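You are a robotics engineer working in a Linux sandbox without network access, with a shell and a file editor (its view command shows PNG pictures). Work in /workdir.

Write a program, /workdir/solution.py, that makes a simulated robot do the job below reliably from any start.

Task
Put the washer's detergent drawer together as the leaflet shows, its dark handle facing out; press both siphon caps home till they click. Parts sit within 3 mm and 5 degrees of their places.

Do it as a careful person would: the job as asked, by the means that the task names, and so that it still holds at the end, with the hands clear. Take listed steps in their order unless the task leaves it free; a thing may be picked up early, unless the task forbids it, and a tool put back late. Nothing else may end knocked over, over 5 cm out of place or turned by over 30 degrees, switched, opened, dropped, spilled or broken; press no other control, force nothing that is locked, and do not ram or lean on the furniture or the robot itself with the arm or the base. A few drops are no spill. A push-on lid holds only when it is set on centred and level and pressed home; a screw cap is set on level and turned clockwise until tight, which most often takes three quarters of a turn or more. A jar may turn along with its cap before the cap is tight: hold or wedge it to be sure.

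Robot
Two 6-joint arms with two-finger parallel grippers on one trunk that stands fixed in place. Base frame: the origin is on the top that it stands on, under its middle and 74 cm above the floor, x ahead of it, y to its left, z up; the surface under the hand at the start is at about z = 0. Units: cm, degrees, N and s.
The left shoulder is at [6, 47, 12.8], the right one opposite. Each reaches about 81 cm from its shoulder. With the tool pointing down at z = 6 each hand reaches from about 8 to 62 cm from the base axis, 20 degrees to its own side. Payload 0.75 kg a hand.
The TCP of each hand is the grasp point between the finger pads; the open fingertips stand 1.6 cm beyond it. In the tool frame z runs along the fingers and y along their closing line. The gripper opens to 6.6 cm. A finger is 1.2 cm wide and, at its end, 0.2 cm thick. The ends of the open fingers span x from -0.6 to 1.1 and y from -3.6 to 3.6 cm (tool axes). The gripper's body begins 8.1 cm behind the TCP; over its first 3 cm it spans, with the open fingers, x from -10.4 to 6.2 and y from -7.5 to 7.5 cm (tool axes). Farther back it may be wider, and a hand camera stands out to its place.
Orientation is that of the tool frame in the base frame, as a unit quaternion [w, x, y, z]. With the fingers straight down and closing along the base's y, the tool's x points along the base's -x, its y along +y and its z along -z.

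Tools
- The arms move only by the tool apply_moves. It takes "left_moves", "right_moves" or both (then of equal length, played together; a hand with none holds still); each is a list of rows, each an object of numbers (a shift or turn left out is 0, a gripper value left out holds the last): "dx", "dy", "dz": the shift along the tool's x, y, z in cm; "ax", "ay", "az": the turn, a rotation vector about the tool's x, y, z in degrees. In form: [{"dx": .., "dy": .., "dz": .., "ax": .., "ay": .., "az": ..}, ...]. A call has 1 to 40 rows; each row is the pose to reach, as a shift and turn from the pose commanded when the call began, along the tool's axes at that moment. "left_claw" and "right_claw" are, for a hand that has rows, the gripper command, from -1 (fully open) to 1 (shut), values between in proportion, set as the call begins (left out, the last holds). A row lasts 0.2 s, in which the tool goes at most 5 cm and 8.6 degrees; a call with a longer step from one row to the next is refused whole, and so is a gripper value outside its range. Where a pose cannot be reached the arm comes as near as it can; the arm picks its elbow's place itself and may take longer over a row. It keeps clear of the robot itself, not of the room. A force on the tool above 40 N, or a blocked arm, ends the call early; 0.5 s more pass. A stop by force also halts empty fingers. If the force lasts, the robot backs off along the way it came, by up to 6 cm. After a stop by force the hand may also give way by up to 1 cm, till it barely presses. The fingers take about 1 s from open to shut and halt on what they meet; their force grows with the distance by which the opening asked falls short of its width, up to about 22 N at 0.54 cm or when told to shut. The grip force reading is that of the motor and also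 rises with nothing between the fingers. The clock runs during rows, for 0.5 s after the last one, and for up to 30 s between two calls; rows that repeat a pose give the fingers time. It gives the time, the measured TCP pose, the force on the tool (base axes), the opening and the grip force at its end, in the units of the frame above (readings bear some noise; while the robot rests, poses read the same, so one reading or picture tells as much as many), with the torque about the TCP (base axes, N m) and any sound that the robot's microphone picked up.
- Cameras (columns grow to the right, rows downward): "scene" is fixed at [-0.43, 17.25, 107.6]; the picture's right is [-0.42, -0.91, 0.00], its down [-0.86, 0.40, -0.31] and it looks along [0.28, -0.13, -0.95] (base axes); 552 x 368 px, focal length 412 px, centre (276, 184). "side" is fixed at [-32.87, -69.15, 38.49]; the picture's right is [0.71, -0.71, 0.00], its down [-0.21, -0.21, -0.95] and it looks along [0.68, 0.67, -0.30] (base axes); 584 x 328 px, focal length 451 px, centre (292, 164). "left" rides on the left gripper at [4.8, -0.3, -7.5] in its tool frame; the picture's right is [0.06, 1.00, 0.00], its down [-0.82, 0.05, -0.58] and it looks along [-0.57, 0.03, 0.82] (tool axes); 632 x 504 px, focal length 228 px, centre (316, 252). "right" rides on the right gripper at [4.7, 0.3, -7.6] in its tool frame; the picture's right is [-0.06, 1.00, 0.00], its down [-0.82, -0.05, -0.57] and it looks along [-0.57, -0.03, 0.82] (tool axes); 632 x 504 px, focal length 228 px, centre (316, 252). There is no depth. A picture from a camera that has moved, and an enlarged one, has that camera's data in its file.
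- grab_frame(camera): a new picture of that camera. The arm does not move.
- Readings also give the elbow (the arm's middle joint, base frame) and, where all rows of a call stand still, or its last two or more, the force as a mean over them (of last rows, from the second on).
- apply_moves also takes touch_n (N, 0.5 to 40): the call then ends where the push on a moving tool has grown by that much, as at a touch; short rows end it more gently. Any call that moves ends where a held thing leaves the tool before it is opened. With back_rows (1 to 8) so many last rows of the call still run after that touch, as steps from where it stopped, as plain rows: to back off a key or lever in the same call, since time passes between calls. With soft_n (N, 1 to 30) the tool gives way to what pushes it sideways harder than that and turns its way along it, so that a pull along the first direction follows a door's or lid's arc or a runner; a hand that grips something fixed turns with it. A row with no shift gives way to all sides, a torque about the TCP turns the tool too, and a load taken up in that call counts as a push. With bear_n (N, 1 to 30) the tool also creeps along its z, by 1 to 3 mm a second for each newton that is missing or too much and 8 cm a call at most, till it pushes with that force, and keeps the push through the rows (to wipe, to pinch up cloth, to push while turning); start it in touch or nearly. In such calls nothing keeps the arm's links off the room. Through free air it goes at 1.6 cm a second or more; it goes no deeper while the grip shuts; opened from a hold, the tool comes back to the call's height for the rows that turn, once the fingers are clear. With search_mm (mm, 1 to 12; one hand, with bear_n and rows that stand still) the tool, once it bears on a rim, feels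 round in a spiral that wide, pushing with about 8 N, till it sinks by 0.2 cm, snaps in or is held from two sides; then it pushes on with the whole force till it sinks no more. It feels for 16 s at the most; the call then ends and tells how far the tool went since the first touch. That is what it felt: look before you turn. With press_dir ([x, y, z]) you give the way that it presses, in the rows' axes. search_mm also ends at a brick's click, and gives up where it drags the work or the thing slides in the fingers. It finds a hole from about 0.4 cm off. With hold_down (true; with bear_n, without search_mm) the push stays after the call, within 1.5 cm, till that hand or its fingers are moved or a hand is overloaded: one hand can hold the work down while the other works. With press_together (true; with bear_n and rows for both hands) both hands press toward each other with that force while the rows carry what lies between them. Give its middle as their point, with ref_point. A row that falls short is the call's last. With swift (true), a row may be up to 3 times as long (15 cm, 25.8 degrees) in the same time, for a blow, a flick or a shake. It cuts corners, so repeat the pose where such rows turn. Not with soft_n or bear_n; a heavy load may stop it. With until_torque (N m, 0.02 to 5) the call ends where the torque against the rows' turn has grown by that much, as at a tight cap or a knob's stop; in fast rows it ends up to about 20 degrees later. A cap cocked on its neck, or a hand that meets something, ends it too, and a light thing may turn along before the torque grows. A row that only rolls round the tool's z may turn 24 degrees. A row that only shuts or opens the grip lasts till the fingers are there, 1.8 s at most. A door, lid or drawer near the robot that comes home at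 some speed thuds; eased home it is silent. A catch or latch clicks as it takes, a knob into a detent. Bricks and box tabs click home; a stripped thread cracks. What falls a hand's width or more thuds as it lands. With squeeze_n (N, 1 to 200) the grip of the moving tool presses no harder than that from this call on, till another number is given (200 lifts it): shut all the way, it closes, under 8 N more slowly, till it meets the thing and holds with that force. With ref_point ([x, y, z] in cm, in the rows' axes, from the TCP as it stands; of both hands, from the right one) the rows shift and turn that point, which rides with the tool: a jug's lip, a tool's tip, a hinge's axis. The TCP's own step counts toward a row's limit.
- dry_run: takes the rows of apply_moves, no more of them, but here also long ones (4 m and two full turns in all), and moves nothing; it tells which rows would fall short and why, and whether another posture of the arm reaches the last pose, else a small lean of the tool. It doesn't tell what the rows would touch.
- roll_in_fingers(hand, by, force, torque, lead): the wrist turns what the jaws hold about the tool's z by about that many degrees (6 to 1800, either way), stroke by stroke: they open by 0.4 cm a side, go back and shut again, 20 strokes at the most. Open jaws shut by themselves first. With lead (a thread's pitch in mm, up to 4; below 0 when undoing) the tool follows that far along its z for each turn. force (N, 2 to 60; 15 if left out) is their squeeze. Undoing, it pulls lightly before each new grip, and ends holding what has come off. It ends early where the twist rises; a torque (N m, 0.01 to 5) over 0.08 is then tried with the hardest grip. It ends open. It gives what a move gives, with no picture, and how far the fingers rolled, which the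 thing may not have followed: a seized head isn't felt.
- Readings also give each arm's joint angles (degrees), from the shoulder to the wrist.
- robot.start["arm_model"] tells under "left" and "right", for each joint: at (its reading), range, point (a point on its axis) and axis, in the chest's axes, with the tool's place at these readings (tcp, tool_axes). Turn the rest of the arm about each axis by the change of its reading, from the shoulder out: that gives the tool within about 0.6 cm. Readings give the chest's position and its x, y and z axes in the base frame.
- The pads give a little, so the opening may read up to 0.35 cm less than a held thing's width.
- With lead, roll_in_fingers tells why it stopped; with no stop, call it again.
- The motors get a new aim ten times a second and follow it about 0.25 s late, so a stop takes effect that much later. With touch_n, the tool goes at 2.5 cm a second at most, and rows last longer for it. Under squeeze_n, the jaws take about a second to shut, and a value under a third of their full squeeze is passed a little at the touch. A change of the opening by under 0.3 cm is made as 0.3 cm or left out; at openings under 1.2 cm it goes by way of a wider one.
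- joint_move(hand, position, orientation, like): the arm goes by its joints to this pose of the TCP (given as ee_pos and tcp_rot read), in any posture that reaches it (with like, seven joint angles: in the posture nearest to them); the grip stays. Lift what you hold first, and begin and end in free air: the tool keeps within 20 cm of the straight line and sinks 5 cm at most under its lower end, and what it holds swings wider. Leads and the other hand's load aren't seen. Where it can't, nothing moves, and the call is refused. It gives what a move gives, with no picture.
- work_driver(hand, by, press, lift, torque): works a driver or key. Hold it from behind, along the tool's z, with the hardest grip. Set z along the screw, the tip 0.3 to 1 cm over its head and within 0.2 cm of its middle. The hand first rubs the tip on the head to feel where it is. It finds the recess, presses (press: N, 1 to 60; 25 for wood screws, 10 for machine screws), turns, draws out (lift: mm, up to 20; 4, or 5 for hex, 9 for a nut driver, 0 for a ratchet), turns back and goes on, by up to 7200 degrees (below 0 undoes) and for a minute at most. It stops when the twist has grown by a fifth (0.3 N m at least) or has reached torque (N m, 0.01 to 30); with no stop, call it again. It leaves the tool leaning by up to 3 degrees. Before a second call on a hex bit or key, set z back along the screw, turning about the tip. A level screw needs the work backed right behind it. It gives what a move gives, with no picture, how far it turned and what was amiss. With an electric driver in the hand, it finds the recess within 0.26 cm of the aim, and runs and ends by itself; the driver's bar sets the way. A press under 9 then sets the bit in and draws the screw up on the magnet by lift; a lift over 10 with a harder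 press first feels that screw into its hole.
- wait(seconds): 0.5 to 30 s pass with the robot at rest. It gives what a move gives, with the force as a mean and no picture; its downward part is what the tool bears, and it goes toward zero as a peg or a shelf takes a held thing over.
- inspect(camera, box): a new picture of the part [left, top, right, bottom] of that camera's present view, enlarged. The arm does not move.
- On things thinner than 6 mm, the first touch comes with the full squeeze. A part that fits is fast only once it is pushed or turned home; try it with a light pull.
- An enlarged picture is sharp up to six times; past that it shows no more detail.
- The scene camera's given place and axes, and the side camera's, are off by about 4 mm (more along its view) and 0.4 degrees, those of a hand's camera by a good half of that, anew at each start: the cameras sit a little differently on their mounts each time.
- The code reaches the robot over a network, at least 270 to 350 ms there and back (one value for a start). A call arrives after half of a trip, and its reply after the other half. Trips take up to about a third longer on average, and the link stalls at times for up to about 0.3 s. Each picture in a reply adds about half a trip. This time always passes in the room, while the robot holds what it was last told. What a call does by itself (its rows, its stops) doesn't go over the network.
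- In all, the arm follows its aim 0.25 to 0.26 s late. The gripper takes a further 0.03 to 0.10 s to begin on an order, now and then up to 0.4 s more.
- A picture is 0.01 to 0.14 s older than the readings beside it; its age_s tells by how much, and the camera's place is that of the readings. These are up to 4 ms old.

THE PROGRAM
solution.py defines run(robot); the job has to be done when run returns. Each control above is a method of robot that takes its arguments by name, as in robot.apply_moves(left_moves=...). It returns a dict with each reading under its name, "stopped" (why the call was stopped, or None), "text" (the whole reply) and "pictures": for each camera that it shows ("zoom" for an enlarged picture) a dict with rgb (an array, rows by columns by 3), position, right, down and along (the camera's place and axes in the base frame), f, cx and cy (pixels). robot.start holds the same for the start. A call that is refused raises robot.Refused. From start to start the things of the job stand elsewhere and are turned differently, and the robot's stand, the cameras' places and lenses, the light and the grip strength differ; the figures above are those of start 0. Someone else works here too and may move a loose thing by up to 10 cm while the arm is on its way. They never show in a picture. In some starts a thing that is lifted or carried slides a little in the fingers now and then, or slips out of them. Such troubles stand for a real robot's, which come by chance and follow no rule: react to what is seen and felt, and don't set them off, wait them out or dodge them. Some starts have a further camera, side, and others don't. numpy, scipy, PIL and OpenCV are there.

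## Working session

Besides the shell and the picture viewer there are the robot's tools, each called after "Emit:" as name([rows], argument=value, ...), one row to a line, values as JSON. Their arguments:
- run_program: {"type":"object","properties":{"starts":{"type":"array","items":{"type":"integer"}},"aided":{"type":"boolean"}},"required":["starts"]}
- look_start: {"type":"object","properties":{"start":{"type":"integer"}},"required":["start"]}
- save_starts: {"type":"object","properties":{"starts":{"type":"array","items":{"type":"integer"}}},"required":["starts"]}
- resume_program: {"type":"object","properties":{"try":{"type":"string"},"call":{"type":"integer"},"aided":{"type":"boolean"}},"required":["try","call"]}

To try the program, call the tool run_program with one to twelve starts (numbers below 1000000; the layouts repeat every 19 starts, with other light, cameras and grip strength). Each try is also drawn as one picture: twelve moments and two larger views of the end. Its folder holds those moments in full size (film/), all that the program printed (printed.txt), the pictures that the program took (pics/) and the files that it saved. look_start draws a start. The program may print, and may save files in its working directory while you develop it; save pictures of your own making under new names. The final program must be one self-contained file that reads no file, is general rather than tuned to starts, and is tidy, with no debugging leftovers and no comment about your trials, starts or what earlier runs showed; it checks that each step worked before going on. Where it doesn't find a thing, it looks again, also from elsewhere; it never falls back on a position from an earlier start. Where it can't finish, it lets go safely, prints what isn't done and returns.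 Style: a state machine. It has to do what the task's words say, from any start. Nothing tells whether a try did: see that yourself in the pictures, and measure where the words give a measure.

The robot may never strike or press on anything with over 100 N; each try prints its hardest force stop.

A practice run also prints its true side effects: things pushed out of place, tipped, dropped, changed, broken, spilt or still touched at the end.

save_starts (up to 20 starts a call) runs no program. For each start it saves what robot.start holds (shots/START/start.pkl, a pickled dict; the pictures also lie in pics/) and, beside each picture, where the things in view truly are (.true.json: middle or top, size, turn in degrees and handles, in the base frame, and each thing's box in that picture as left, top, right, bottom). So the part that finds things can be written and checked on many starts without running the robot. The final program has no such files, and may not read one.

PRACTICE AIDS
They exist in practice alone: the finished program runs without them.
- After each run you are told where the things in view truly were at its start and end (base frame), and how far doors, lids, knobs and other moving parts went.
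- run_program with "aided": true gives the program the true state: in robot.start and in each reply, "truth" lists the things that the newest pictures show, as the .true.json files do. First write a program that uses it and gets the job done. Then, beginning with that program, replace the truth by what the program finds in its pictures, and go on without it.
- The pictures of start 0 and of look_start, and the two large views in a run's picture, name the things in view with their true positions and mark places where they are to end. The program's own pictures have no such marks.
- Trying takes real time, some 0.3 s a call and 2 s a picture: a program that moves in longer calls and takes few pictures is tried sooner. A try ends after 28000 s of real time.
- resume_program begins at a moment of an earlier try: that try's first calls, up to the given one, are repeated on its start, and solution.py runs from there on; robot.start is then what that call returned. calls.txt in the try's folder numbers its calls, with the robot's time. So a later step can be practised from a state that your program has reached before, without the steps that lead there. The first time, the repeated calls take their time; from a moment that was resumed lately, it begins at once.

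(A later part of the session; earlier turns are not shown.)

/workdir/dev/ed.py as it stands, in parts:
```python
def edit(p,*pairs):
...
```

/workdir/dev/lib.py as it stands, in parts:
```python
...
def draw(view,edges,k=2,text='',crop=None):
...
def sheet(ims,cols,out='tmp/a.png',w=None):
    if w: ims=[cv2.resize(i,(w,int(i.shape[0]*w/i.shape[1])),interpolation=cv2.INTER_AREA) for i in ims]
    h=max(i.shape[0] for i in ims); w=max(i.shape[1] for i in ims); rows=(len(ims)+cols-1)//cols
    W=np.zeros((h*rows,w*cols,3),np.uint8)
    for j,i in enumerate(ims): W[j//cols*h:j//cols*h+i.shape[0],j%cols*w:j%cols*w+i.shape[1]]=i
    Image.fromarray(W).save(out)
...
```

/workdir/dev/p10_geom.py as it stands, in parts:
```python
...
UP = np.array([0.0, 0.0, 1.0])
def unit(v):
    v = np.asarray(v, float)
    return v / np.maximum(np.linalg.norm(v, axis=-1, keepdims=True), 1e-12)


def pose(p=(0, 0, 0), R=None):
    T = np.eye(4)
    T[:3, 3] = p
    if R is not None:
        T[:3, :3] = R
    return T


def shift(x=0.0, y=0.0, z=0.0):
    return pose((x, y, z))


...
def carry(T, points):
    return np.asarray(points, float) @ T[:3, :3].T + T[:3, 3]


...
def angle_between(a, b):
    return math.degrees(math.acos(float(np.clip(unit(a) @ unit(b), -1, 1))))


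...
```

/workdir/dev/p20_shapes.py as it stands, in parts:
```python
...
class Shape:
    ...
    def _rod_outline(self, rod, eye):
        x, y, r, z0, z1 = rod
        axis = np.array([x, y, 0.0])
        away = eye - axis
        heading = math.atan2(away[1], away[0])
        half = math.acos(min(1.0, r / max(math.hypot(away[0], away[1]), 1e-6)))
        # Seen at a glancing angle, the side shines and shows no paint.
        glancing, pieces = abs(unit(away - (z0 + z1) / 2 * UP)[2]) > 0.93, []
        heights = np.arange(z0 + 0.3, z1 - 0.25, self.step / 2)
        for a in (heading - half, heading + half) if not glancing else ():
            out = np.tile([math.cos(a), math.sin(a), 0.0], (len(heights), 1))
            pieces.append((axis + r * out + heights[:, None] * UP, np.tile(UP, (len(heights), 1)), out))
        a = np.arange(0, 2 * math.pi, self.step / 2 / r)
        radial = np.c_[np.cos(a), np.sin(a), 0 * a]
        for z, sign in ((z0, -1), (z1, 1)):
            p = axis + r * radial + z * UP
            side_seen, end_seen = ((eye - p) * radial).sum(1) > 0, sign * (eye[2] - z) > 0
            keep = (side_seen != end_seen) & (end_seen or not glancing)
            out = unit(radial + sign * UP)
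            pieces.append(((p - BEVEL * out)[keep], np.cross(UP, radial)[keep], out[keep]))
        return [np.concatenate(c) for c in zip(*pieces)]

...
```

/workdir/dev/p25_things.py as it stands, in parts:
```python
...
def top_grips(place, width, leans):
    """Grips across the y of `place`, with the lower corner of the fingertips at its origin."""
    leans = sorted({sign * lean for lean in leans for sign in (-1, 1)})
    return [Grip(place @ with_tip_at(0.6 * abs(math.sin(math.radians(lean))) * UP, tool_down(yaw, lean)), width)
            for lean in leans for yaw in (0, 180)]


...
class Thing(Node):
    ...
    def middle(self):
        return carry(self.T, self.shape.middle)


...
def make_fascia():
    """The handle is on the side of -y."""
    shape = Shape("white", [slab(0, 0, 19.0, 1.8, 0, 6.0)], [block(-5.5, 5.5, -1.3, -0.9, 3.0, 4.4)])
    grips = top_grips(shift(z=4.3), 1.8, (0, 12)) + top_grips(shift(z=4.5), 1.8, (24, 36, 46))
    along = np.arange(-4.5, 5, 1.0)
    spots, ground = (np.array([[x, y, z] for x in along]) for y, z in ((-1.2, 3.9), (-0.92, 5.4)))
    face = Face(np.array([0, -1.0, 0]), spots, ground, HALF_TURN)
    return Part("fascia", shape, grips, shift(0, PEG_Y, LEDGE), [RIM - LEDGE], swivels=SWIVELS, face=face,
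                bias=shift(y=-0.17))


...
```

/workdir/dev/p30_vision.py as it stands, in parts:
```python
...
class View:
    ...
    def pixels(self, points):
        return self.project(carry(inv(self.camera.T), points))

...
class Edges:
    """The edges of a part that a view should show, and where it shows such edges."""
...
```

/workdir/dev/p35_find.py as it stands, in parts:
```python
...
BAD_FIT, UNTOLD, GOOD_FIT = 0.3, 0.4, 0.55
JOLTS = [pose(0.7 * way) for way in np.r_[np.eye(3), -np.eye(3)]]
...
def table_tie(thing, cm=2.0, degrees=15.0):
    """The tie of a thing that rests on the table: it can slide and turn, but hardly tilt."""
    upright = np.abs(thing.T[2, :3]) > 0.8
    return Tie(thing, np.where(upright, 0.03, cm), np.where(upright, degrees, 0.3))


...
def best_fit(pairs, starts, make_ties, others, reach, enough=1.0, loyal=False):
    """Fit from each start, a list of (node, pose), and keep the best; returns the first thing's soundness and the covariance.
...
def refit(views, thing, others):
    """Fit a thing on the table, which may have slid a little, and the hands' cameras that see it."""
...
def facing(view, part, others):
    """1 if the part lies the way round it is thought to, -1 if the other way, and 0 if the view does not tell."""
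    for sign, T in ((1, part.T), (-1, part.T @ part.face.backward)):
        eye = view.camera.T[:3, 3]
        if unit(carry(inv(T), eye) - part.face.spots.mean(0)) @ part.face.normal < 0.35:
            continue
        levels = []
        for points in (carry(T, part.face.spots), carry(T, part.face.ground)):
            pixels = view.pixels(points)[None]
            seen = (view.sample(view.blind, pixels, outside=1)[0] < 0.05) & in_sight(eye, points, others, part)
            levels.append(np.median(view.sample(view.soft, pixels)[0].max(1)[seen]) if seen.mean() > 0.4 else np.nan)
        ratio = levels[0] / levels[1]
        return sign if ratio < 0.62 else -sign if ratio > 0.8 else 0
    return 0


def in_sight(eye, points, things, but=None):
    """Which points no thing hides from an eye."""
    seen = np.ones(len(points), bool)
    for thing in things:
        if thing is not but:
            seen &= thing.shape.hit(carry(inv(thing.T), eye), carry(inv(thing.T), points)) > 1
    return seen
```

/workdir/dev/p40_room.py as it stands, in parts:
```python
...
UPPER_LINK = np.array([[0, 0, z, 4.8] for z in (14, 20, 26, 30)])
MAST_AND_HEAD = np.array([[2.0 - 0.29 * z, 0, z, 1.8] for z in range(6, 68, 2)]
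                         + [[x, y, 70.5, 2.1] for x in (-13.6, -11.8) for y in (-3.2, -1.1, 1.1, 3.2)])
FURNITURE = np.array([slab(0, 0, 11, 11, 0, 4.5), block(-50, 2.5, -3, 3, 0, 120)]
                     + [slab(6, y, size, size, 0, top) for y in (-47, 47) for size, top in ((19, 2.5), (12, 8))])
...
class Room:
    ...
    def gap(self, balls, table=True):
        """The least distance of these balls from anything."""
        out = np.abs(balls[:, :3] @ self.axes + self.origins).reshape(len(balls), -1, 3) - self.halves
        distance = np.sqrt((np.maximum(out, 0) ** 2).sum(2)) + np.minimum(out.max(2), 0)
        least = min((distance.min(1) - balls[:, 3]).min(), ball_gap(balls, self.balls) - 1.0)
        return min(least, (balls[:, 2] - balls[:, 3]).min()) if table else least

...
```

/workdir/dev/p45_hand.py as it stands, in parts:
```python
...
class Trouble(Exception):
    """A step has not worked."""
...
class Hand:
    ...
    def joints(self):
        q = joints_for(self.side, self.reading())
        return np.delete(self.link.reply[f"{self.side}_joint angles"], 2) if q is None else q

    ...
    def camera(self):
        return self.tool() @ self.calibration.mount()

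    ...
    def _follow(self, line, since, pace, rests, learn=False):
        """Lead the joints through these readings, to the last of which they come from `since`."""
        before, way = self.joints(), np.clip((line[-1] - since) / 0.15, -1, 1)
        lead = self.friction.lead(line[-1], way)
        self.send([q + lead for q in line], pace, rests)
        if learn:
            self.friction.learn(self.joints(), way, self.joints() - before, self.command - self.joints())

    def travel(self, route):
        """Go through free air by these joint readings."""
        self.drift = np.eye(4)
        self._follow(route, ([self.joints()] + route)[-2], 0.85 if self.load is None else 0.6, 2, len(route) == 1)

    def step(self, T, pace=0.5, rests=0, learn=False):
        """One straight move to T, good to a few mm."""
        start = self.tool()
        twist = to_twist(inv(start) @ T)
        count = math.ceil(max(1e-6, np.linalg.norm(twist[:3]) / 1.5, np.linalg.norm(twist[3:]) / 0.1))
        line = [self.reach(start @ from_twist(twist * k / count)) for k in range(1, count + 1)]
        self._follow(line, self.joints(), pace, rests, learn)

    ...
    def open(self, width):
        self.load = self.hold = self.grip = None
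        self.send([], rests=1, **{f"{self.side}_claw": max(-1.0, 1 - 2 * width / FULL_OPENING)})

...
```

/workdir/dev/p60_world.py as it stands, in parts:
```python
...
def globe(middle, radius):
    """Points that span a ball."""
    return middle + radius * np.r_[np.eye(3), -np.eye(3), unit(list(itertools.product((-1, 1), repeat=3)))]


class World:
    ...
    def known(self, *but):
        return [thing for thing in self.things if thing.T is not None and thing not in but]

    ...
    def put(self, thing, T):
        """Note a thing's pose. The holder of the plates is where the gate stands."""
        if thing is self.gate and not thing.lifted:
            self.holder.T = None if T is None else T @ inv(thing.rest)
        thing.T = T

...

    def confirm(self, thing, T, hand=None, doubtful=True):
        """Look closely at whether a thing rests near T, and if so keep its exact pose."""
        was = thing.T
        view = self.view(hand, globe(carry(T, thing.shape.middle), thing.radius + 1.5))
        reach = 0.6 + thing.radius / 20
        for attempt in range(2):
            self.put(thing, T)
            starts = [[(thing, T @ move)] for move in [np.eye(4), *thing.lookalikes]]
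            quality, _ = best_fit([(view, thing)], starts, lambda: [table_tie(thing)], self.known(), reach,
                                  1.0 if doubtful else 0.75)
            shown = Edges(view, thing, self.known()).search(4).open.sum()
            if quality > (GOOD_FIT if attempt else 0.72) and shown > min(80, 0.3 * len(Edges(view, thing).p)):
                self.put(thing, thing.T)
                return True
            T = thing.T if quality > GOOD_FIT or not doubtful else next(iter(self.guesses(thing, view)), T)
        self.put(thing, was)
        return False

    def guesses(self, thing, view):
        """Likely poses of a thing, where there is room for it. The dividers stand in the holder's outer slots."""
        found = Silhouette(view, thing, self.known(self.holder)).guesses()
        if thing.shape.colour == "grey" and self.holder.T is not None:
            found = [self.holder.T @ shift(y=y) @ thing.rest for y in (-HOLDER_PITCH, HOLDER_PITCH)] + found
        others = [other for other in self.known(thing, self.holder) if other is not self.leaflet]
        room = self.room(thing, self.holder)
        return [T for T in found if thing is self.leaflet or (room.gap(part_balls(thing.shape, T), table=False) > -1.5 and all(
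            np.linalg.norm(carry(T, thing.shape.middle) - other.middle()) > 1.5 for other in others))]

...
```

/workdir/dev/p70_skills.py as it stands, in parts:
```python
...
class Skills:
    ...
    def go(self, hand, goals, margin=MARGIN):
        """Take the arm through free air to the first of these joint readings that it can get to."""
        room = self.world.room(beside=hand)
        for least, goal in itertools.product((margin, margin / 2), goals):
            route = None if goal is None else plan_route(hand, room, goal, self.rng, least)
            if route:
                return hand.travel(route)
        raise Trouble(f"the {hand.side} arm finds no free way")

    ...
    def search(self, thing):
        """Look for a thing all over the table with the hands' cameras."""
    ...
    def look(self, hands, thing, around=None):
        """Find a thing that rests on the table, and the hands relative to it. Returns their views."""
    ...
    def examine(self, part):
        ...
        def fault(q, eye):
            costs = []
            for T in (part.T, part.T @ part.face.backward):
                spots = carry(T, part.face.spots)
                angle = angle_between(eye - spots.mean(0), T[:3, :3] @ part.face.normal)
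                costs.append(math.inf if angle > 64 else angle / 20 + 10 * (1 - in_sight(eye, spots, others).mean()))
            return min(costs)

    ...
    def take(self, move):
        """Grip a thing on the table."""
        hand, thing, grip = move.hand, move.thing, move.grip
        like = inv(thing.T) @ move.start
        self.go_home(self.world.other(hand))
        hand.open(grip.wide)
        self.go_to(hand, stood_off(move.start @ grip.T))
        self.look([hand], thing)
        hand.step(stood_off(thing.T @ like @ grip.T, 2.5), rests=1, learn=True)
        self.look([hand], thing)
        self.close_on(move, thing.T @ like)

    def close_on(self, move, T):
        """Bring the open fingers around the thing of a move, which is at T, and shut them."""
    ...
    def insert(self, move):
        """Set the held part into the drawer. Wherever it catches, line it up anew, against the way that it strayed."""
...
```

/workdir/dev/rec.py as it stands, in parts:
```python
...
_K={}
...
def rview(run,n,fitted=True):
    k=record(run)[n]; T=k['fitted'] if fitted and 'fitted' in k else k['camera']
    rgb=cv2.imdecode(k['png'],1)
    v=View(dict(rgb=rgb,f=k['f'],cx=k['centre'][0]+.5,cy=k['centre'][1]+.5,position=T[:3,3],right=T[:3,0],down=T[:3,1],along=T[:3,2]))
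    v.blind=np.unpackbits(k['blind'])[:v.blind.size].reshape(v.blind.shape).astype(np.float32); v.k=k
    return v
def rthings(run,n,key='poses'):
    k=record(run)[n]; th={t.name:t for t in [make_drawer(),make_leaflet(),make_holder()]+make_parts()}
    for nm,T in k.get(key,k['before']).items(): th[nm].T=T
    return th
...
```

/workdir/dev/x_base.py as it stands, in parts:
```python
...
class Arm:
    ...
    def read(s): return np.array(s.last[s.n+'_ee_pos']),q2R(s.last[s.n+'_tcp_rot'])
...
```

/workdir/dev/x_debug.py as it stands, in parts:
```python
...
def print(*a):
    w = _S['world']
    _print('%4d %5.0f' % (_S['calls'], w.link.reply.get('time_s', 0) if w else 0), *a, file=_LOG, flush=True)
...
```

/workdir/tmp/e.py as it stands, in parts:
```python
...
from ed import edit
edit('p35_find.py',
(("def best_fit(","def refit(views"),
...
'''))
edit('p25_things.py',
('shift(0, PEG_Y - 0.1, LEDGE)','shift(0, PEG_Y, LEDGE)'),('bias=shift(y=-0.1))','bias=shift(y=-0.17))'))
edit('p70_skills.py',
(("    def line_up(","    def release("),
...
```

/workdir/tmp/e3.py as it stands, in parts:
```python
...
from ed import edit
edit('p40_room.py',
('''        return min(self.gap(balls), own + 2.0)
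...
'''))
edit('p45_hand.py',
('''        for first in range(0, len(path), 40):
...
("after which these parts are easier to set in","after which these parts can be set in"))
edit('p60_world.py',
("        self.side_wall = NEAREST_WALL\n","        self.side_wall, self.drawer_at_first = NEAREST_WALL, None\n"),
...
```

View /workdir/tmp/a.png

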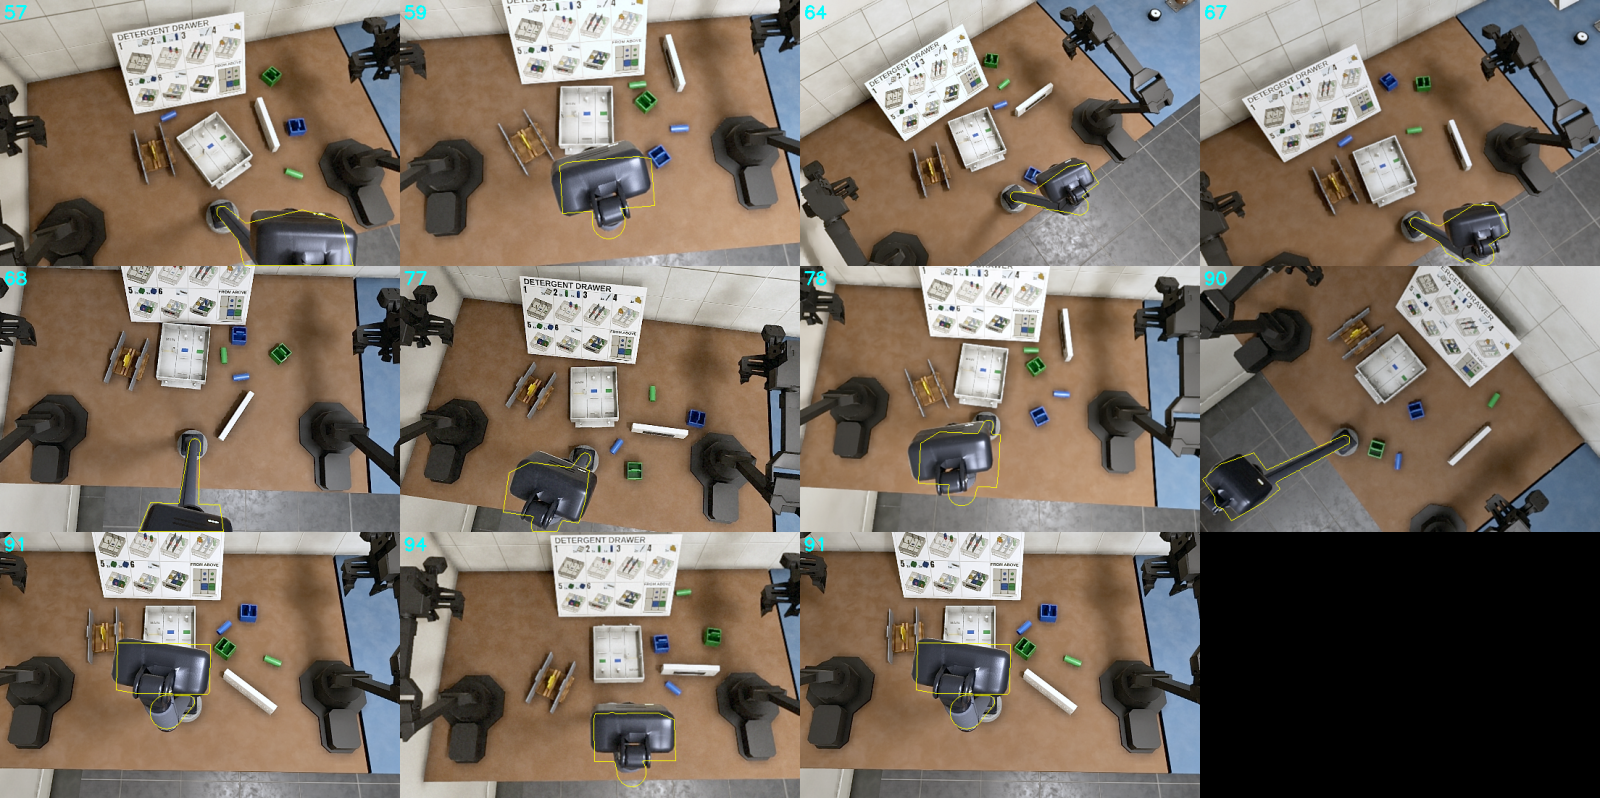

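```bash
cd /workdir; python - <<'E'
import sys; sys.path.insert(0,'dev')
from ed import edit
edit('p40_room.py',(("MAST_AND_HEAD = ","FURNITURE = "),"""MAST_AND_HEAD = np.array([[x - 0.29 * z, y, z, 1.5] for x, y, z in [*itertools.product([2.0], [0], range(6, 68, 2)),
                                                                    *itertools.product((5.6, 7.4), (-3, -1, 1, 3), (64, 69))]])
"""))
edit('p60_world.py',(("    def confirm(","    def guesses("),'''    def confirm(self, thing, T, hand=None, doubtful=True):
        """Look closely at whether a thing rests near T, and if so keep its exact pose.

        A fit that has strayed from its start is tried again from where it has got to, with the lookalikes.
        """
        was, reach = thing.T, 0.6 + thing.radius / 20
        view = self.view(hand, globe(carry(T, thing.shape.middle), thing.radius + 1.5))
        for attempt, least in enumerate((0.72, 0.72, 0.68 if thing is self.drawer else GOOD_FIT)):
            self.put(thing, T)
            starts = [[(thing, T @ move)] for move in [np.eye(4), *(thing.lookalikes if doubtful or attempt else ())]]
            quality, _ = best_fit([(view, thing)], starts, lambda: [table_tie(thing)], self.known(), reach)
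            shown = Edges(view, thing, self.known()).search(4).open.sum() > min(80, 0.3 * len(Edges(view, thing).p))
            distance, angle = gap(T, thing.T)
            if shown and quality > least and (attempt == 2 or (distance < reach and angle < 20)):
                self.put(thing, thing.T)
                return True
            T = thing.T if quality > GOOD_FIT or not doubtful or attempt else next(iter(self.guesses(thing, view)), T)
        self.put(thing, was)
        return False

'''))
edit('p25_things.py',("top_grips(shift(z=4.3), 1.8, (0, 12)) + top_grips(shift(z=4.5), 1.8, (24, 36, 46))","top_grips(shift(z=4.5), 1.8, (0, 12, 24, 36, 46))"))
edit('p45_hand.py',(("        self.drift = np.eye(4)\n        self._follow(route","    def step("),"""        self.drift = np.eye(4)
        for q in route:
            self._follow([self.joints(), q], self.joints(), 0.85 if self.load is None else 0.6, 2, True)

"""))
edit('p20_shapes.py',("""        # Seen at a glancing angle, the side shines and shows no paint.
        glancing, pieces = abs(unit(away - (z0 + z1) / 2 * UP)[2]) > 0.93, []
""","""        # Seen from close by at a glancing angle, the side shines and shows no paint.
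        sight = away - (z0 + z1) / 2 * UP
        glancing, pieces = abs(unit(sight)[2]) > (0.93 if np.linalg.norm(sight) < 14 else 0.985), []
"""))
edit('p70_skills.py',("for least, goal in itertools.product((margin, margin / 2), goals):","for least, goal in itertools.product((margin + 1.0, margin, margin / 2), goals):"),
("costs.append(math.inf if angle > 64 else angle / 20 + 10 * (1 - in_sight(eye, spots, others).mean()))",
 "hidden = 1 - np.mean([in_sight(eye + 2.5 * jolt[:3, 3], spots, others) for jolt in JOLTS])\n                costs.append(math.inf if angle > 64 else abs(angle - 36) / 15 + 10 * hidden)"),
("""        self.look([hand], thing)
        self.close_on(move""","""        view, = self.look([hand], thing)
        if move.purpose != "shove" and thing.face and facing(view, thing, self.world.known()) < 0:
            thing.examined = False
            raise Trouble(f"the {thing.name} lies the other way round")
        self.close_on(move"""))
edit('p35_find.py',("if seen.mean() > 0.4 else np.nan","if seen.mean() > 0.7 else np.nan"))
E
cat > dev/t46.py <<'E'
# replay single-hand looks at caps and fascia; print fit and facing ratio
from rec import *
import re
rows=[]
for d in sorted(glob.glob('runs/02[456]_*')):
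    run=d[5:]; L=open(d+'/log.txt').read().split('\n')
    for i,l in enumerate(L):
        m=re.search(r' look (the )?(blue cap|green cap|fascia) .* (\d+):[lr] \w\w(\S+)$',l)
        if not m or m[2] not in sys.argv[1]: continue
        n=int(m[3]); v=rview(run,n,False); th=rthings(run,n,'before'); t=th[m[2]]; k=v.k; oth=[x for x in th.values() if x.T is not None]
        q=refit([v],t,oth); eye=v.camera.T[:3,3]; ang=angle_between(eye-t.middle(),t.T[:3,2]); f=facing(v,t,oth)
        kind='exam' if 'examine' in L[i+1] else 'fail' if m[1] else 'take'
        rows.append((kind,f,q,float(m[4])))
        if (kind=='take' and f<0) or kind=='fail' or q<float(m[4])-0.1 or q<0.6 or (kind=='exam' and f==0): print(run,n,kind,'q %.2f was %s'%(q,m[4]),'f',f,'ang %.0f d %.0f'%(ang,np.linalg.norm(eye-t.middle())))
    _K.clear() if '_K' in dir() else None
    import rec; rec._K.clear()
print(collections.Counter((r[0],r[1]) for r in rows))
E
timeout 560 python dev/t46.py "blue cap green cap"
```

```text
024_start57 33 exam q 0.57 was 0.60 f -1 ang 22 d 23
024_start65 55 exam q 0.82 was 0.84 f 0 ang 152 d 25
024_start67 33 fail q 0.50 was 0.08 f 1 ang 15 d 32
024_start67 66 take q 0.49 was 0.54 f 1 ang 21 d 13
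024_start69 63 fail q 0.65 was 0.16 f 1 ang 151 d 22
024_start71 57 take q 0.45 was 0.89 f 1 ang 20 d 17
024_start71 74 fail q 0.02 was 0.02 f 0 ang 73 d 15
024_start75 33 exam q 0.85 was 0.83 f 0 ang 41 d 25
024_start75 45 take q 0.53 was 0.51 f 1 ang 19 d 13
025_start80 55 exam q 0.84 was 0.85 f 0 ang 144 d 31
025_start80 61 fail q 0.02 was 0.02 f 1 ang 26 d 17
025_start89 62 take q 0.55 was 0.55 f 1 ang 21 d 13
025_start92 48 take q 0.50 was 0.54 f 1 ang 20 d 13
026_start101 34 exam q 0.67 was 0.64 f 0 ang 158 d 26
026_start101 35 take q 0.94 was 0.94 f -1 ang 121 d 15
026_start101 36 take q 0.93 was 0.93 f -1 ang 127 d 12
026_start101 40 take q 0.84 was 0.76 f -1 ang 19 d 17
026_start101 41 take q 0.67 was 0.68 f -1 ang 14 d 14
026_start101 101 exam q 0.40 was 0.16 f 0 ang 23 d 20
026_start101 280 exam q 0.38 was 0.37 f -1 ang 140 d 34
026_start101 288 fail q 0.07 was 0.06 f 1 ang 44 d 20
026_start101 292 fail q 0.68 was 0.06 f 0 ang 44 d 22
026_start101 296 exam q 0.55 was 0.43 f 0 ang 51 d 29
026_start101 342 fail q 0.16 was 0.04 f 1 ang 142 d 25
026_start102 33 fail q 0.63 was 0.07 f -1 ang 164 d 33
026_start102 37 fail q 0.69 was 0.08 f -1 ang 161 d 27
026_start102 58 fail q 0.70 was 0.08 f -1 ang 161 d 32
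026_start102 62 fail q 0.73 was 0.08 f -1 ang 164 d 31
026_start103 59 fail q 0.05 was 0.02 f 0 ang 139 d 28
026_start104 33 exam q 0.46 was 0.55 f -1 ang 16 d 25
026_start105 33 fail q 0.37 was 0.08 f -1 ang 15 d 31
026_start105 44 take q 0.40 was 0.43 f 1 ang 21 d 14
026_start91 190 fail q 0.23 was 0.11 f 0 ang 128 d 33
026_start95 39 fail q 0.02 was 0.02 f 1 ang 59 d 16
026_start95 51 fail q 0.75 was 0.12 f 1 ang 21 d 16
026_start96 56 fail q 0.02 was 0.02 f 0 ang 61 d 16
026_start98 39 fail q 0.04 was 0.03 f 1 ang 25 d 17
Counter({('take', 0): 139, ('take', 1): 95, ('exam', -1): 37, ('exam', 1): 36, ('fail', 1): 8, ('exam', 0): 6, ('fail', 0): 5, ('fail', -1): 5, ('take', -1): 4})
```

```bash
cd /workdir; python - <<'E'
import sys; sys.path.insert(0,'dev')
from rec import *
ims=[]
for run,n in (('024_start71',57),('024_start67',66),('026_start105',44),('026_start104',33),('026_start105',33),('024_start65',55),('024_start75',33),('025_start80',55)):
    v=rview(run,n,False); th=rthings(run,n,'before'); oth=[x for x in th.values() if x.T is not None]
    t=min((th['blue cap'],th['green cap']),key=lambda t: 1e9 if t.T is None else np.linalg.norm(v.pixels(t.middle())-v.size/2))
    q=refit([v],t,oth); e=Edges(v,t,oth).search(4); v.rgb=255*(v.rgb.clip(0,255)/255)**.7; c=v.pixels(t.middle()).clip(170,v.size-170)
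    ims.append(draw(v,[e],1.3,f'{run[9:]}:{n} {q:.2f}',(*(c-170),*(c+170))))
sheet(ims,4)
E
```

```text
(no output)
```

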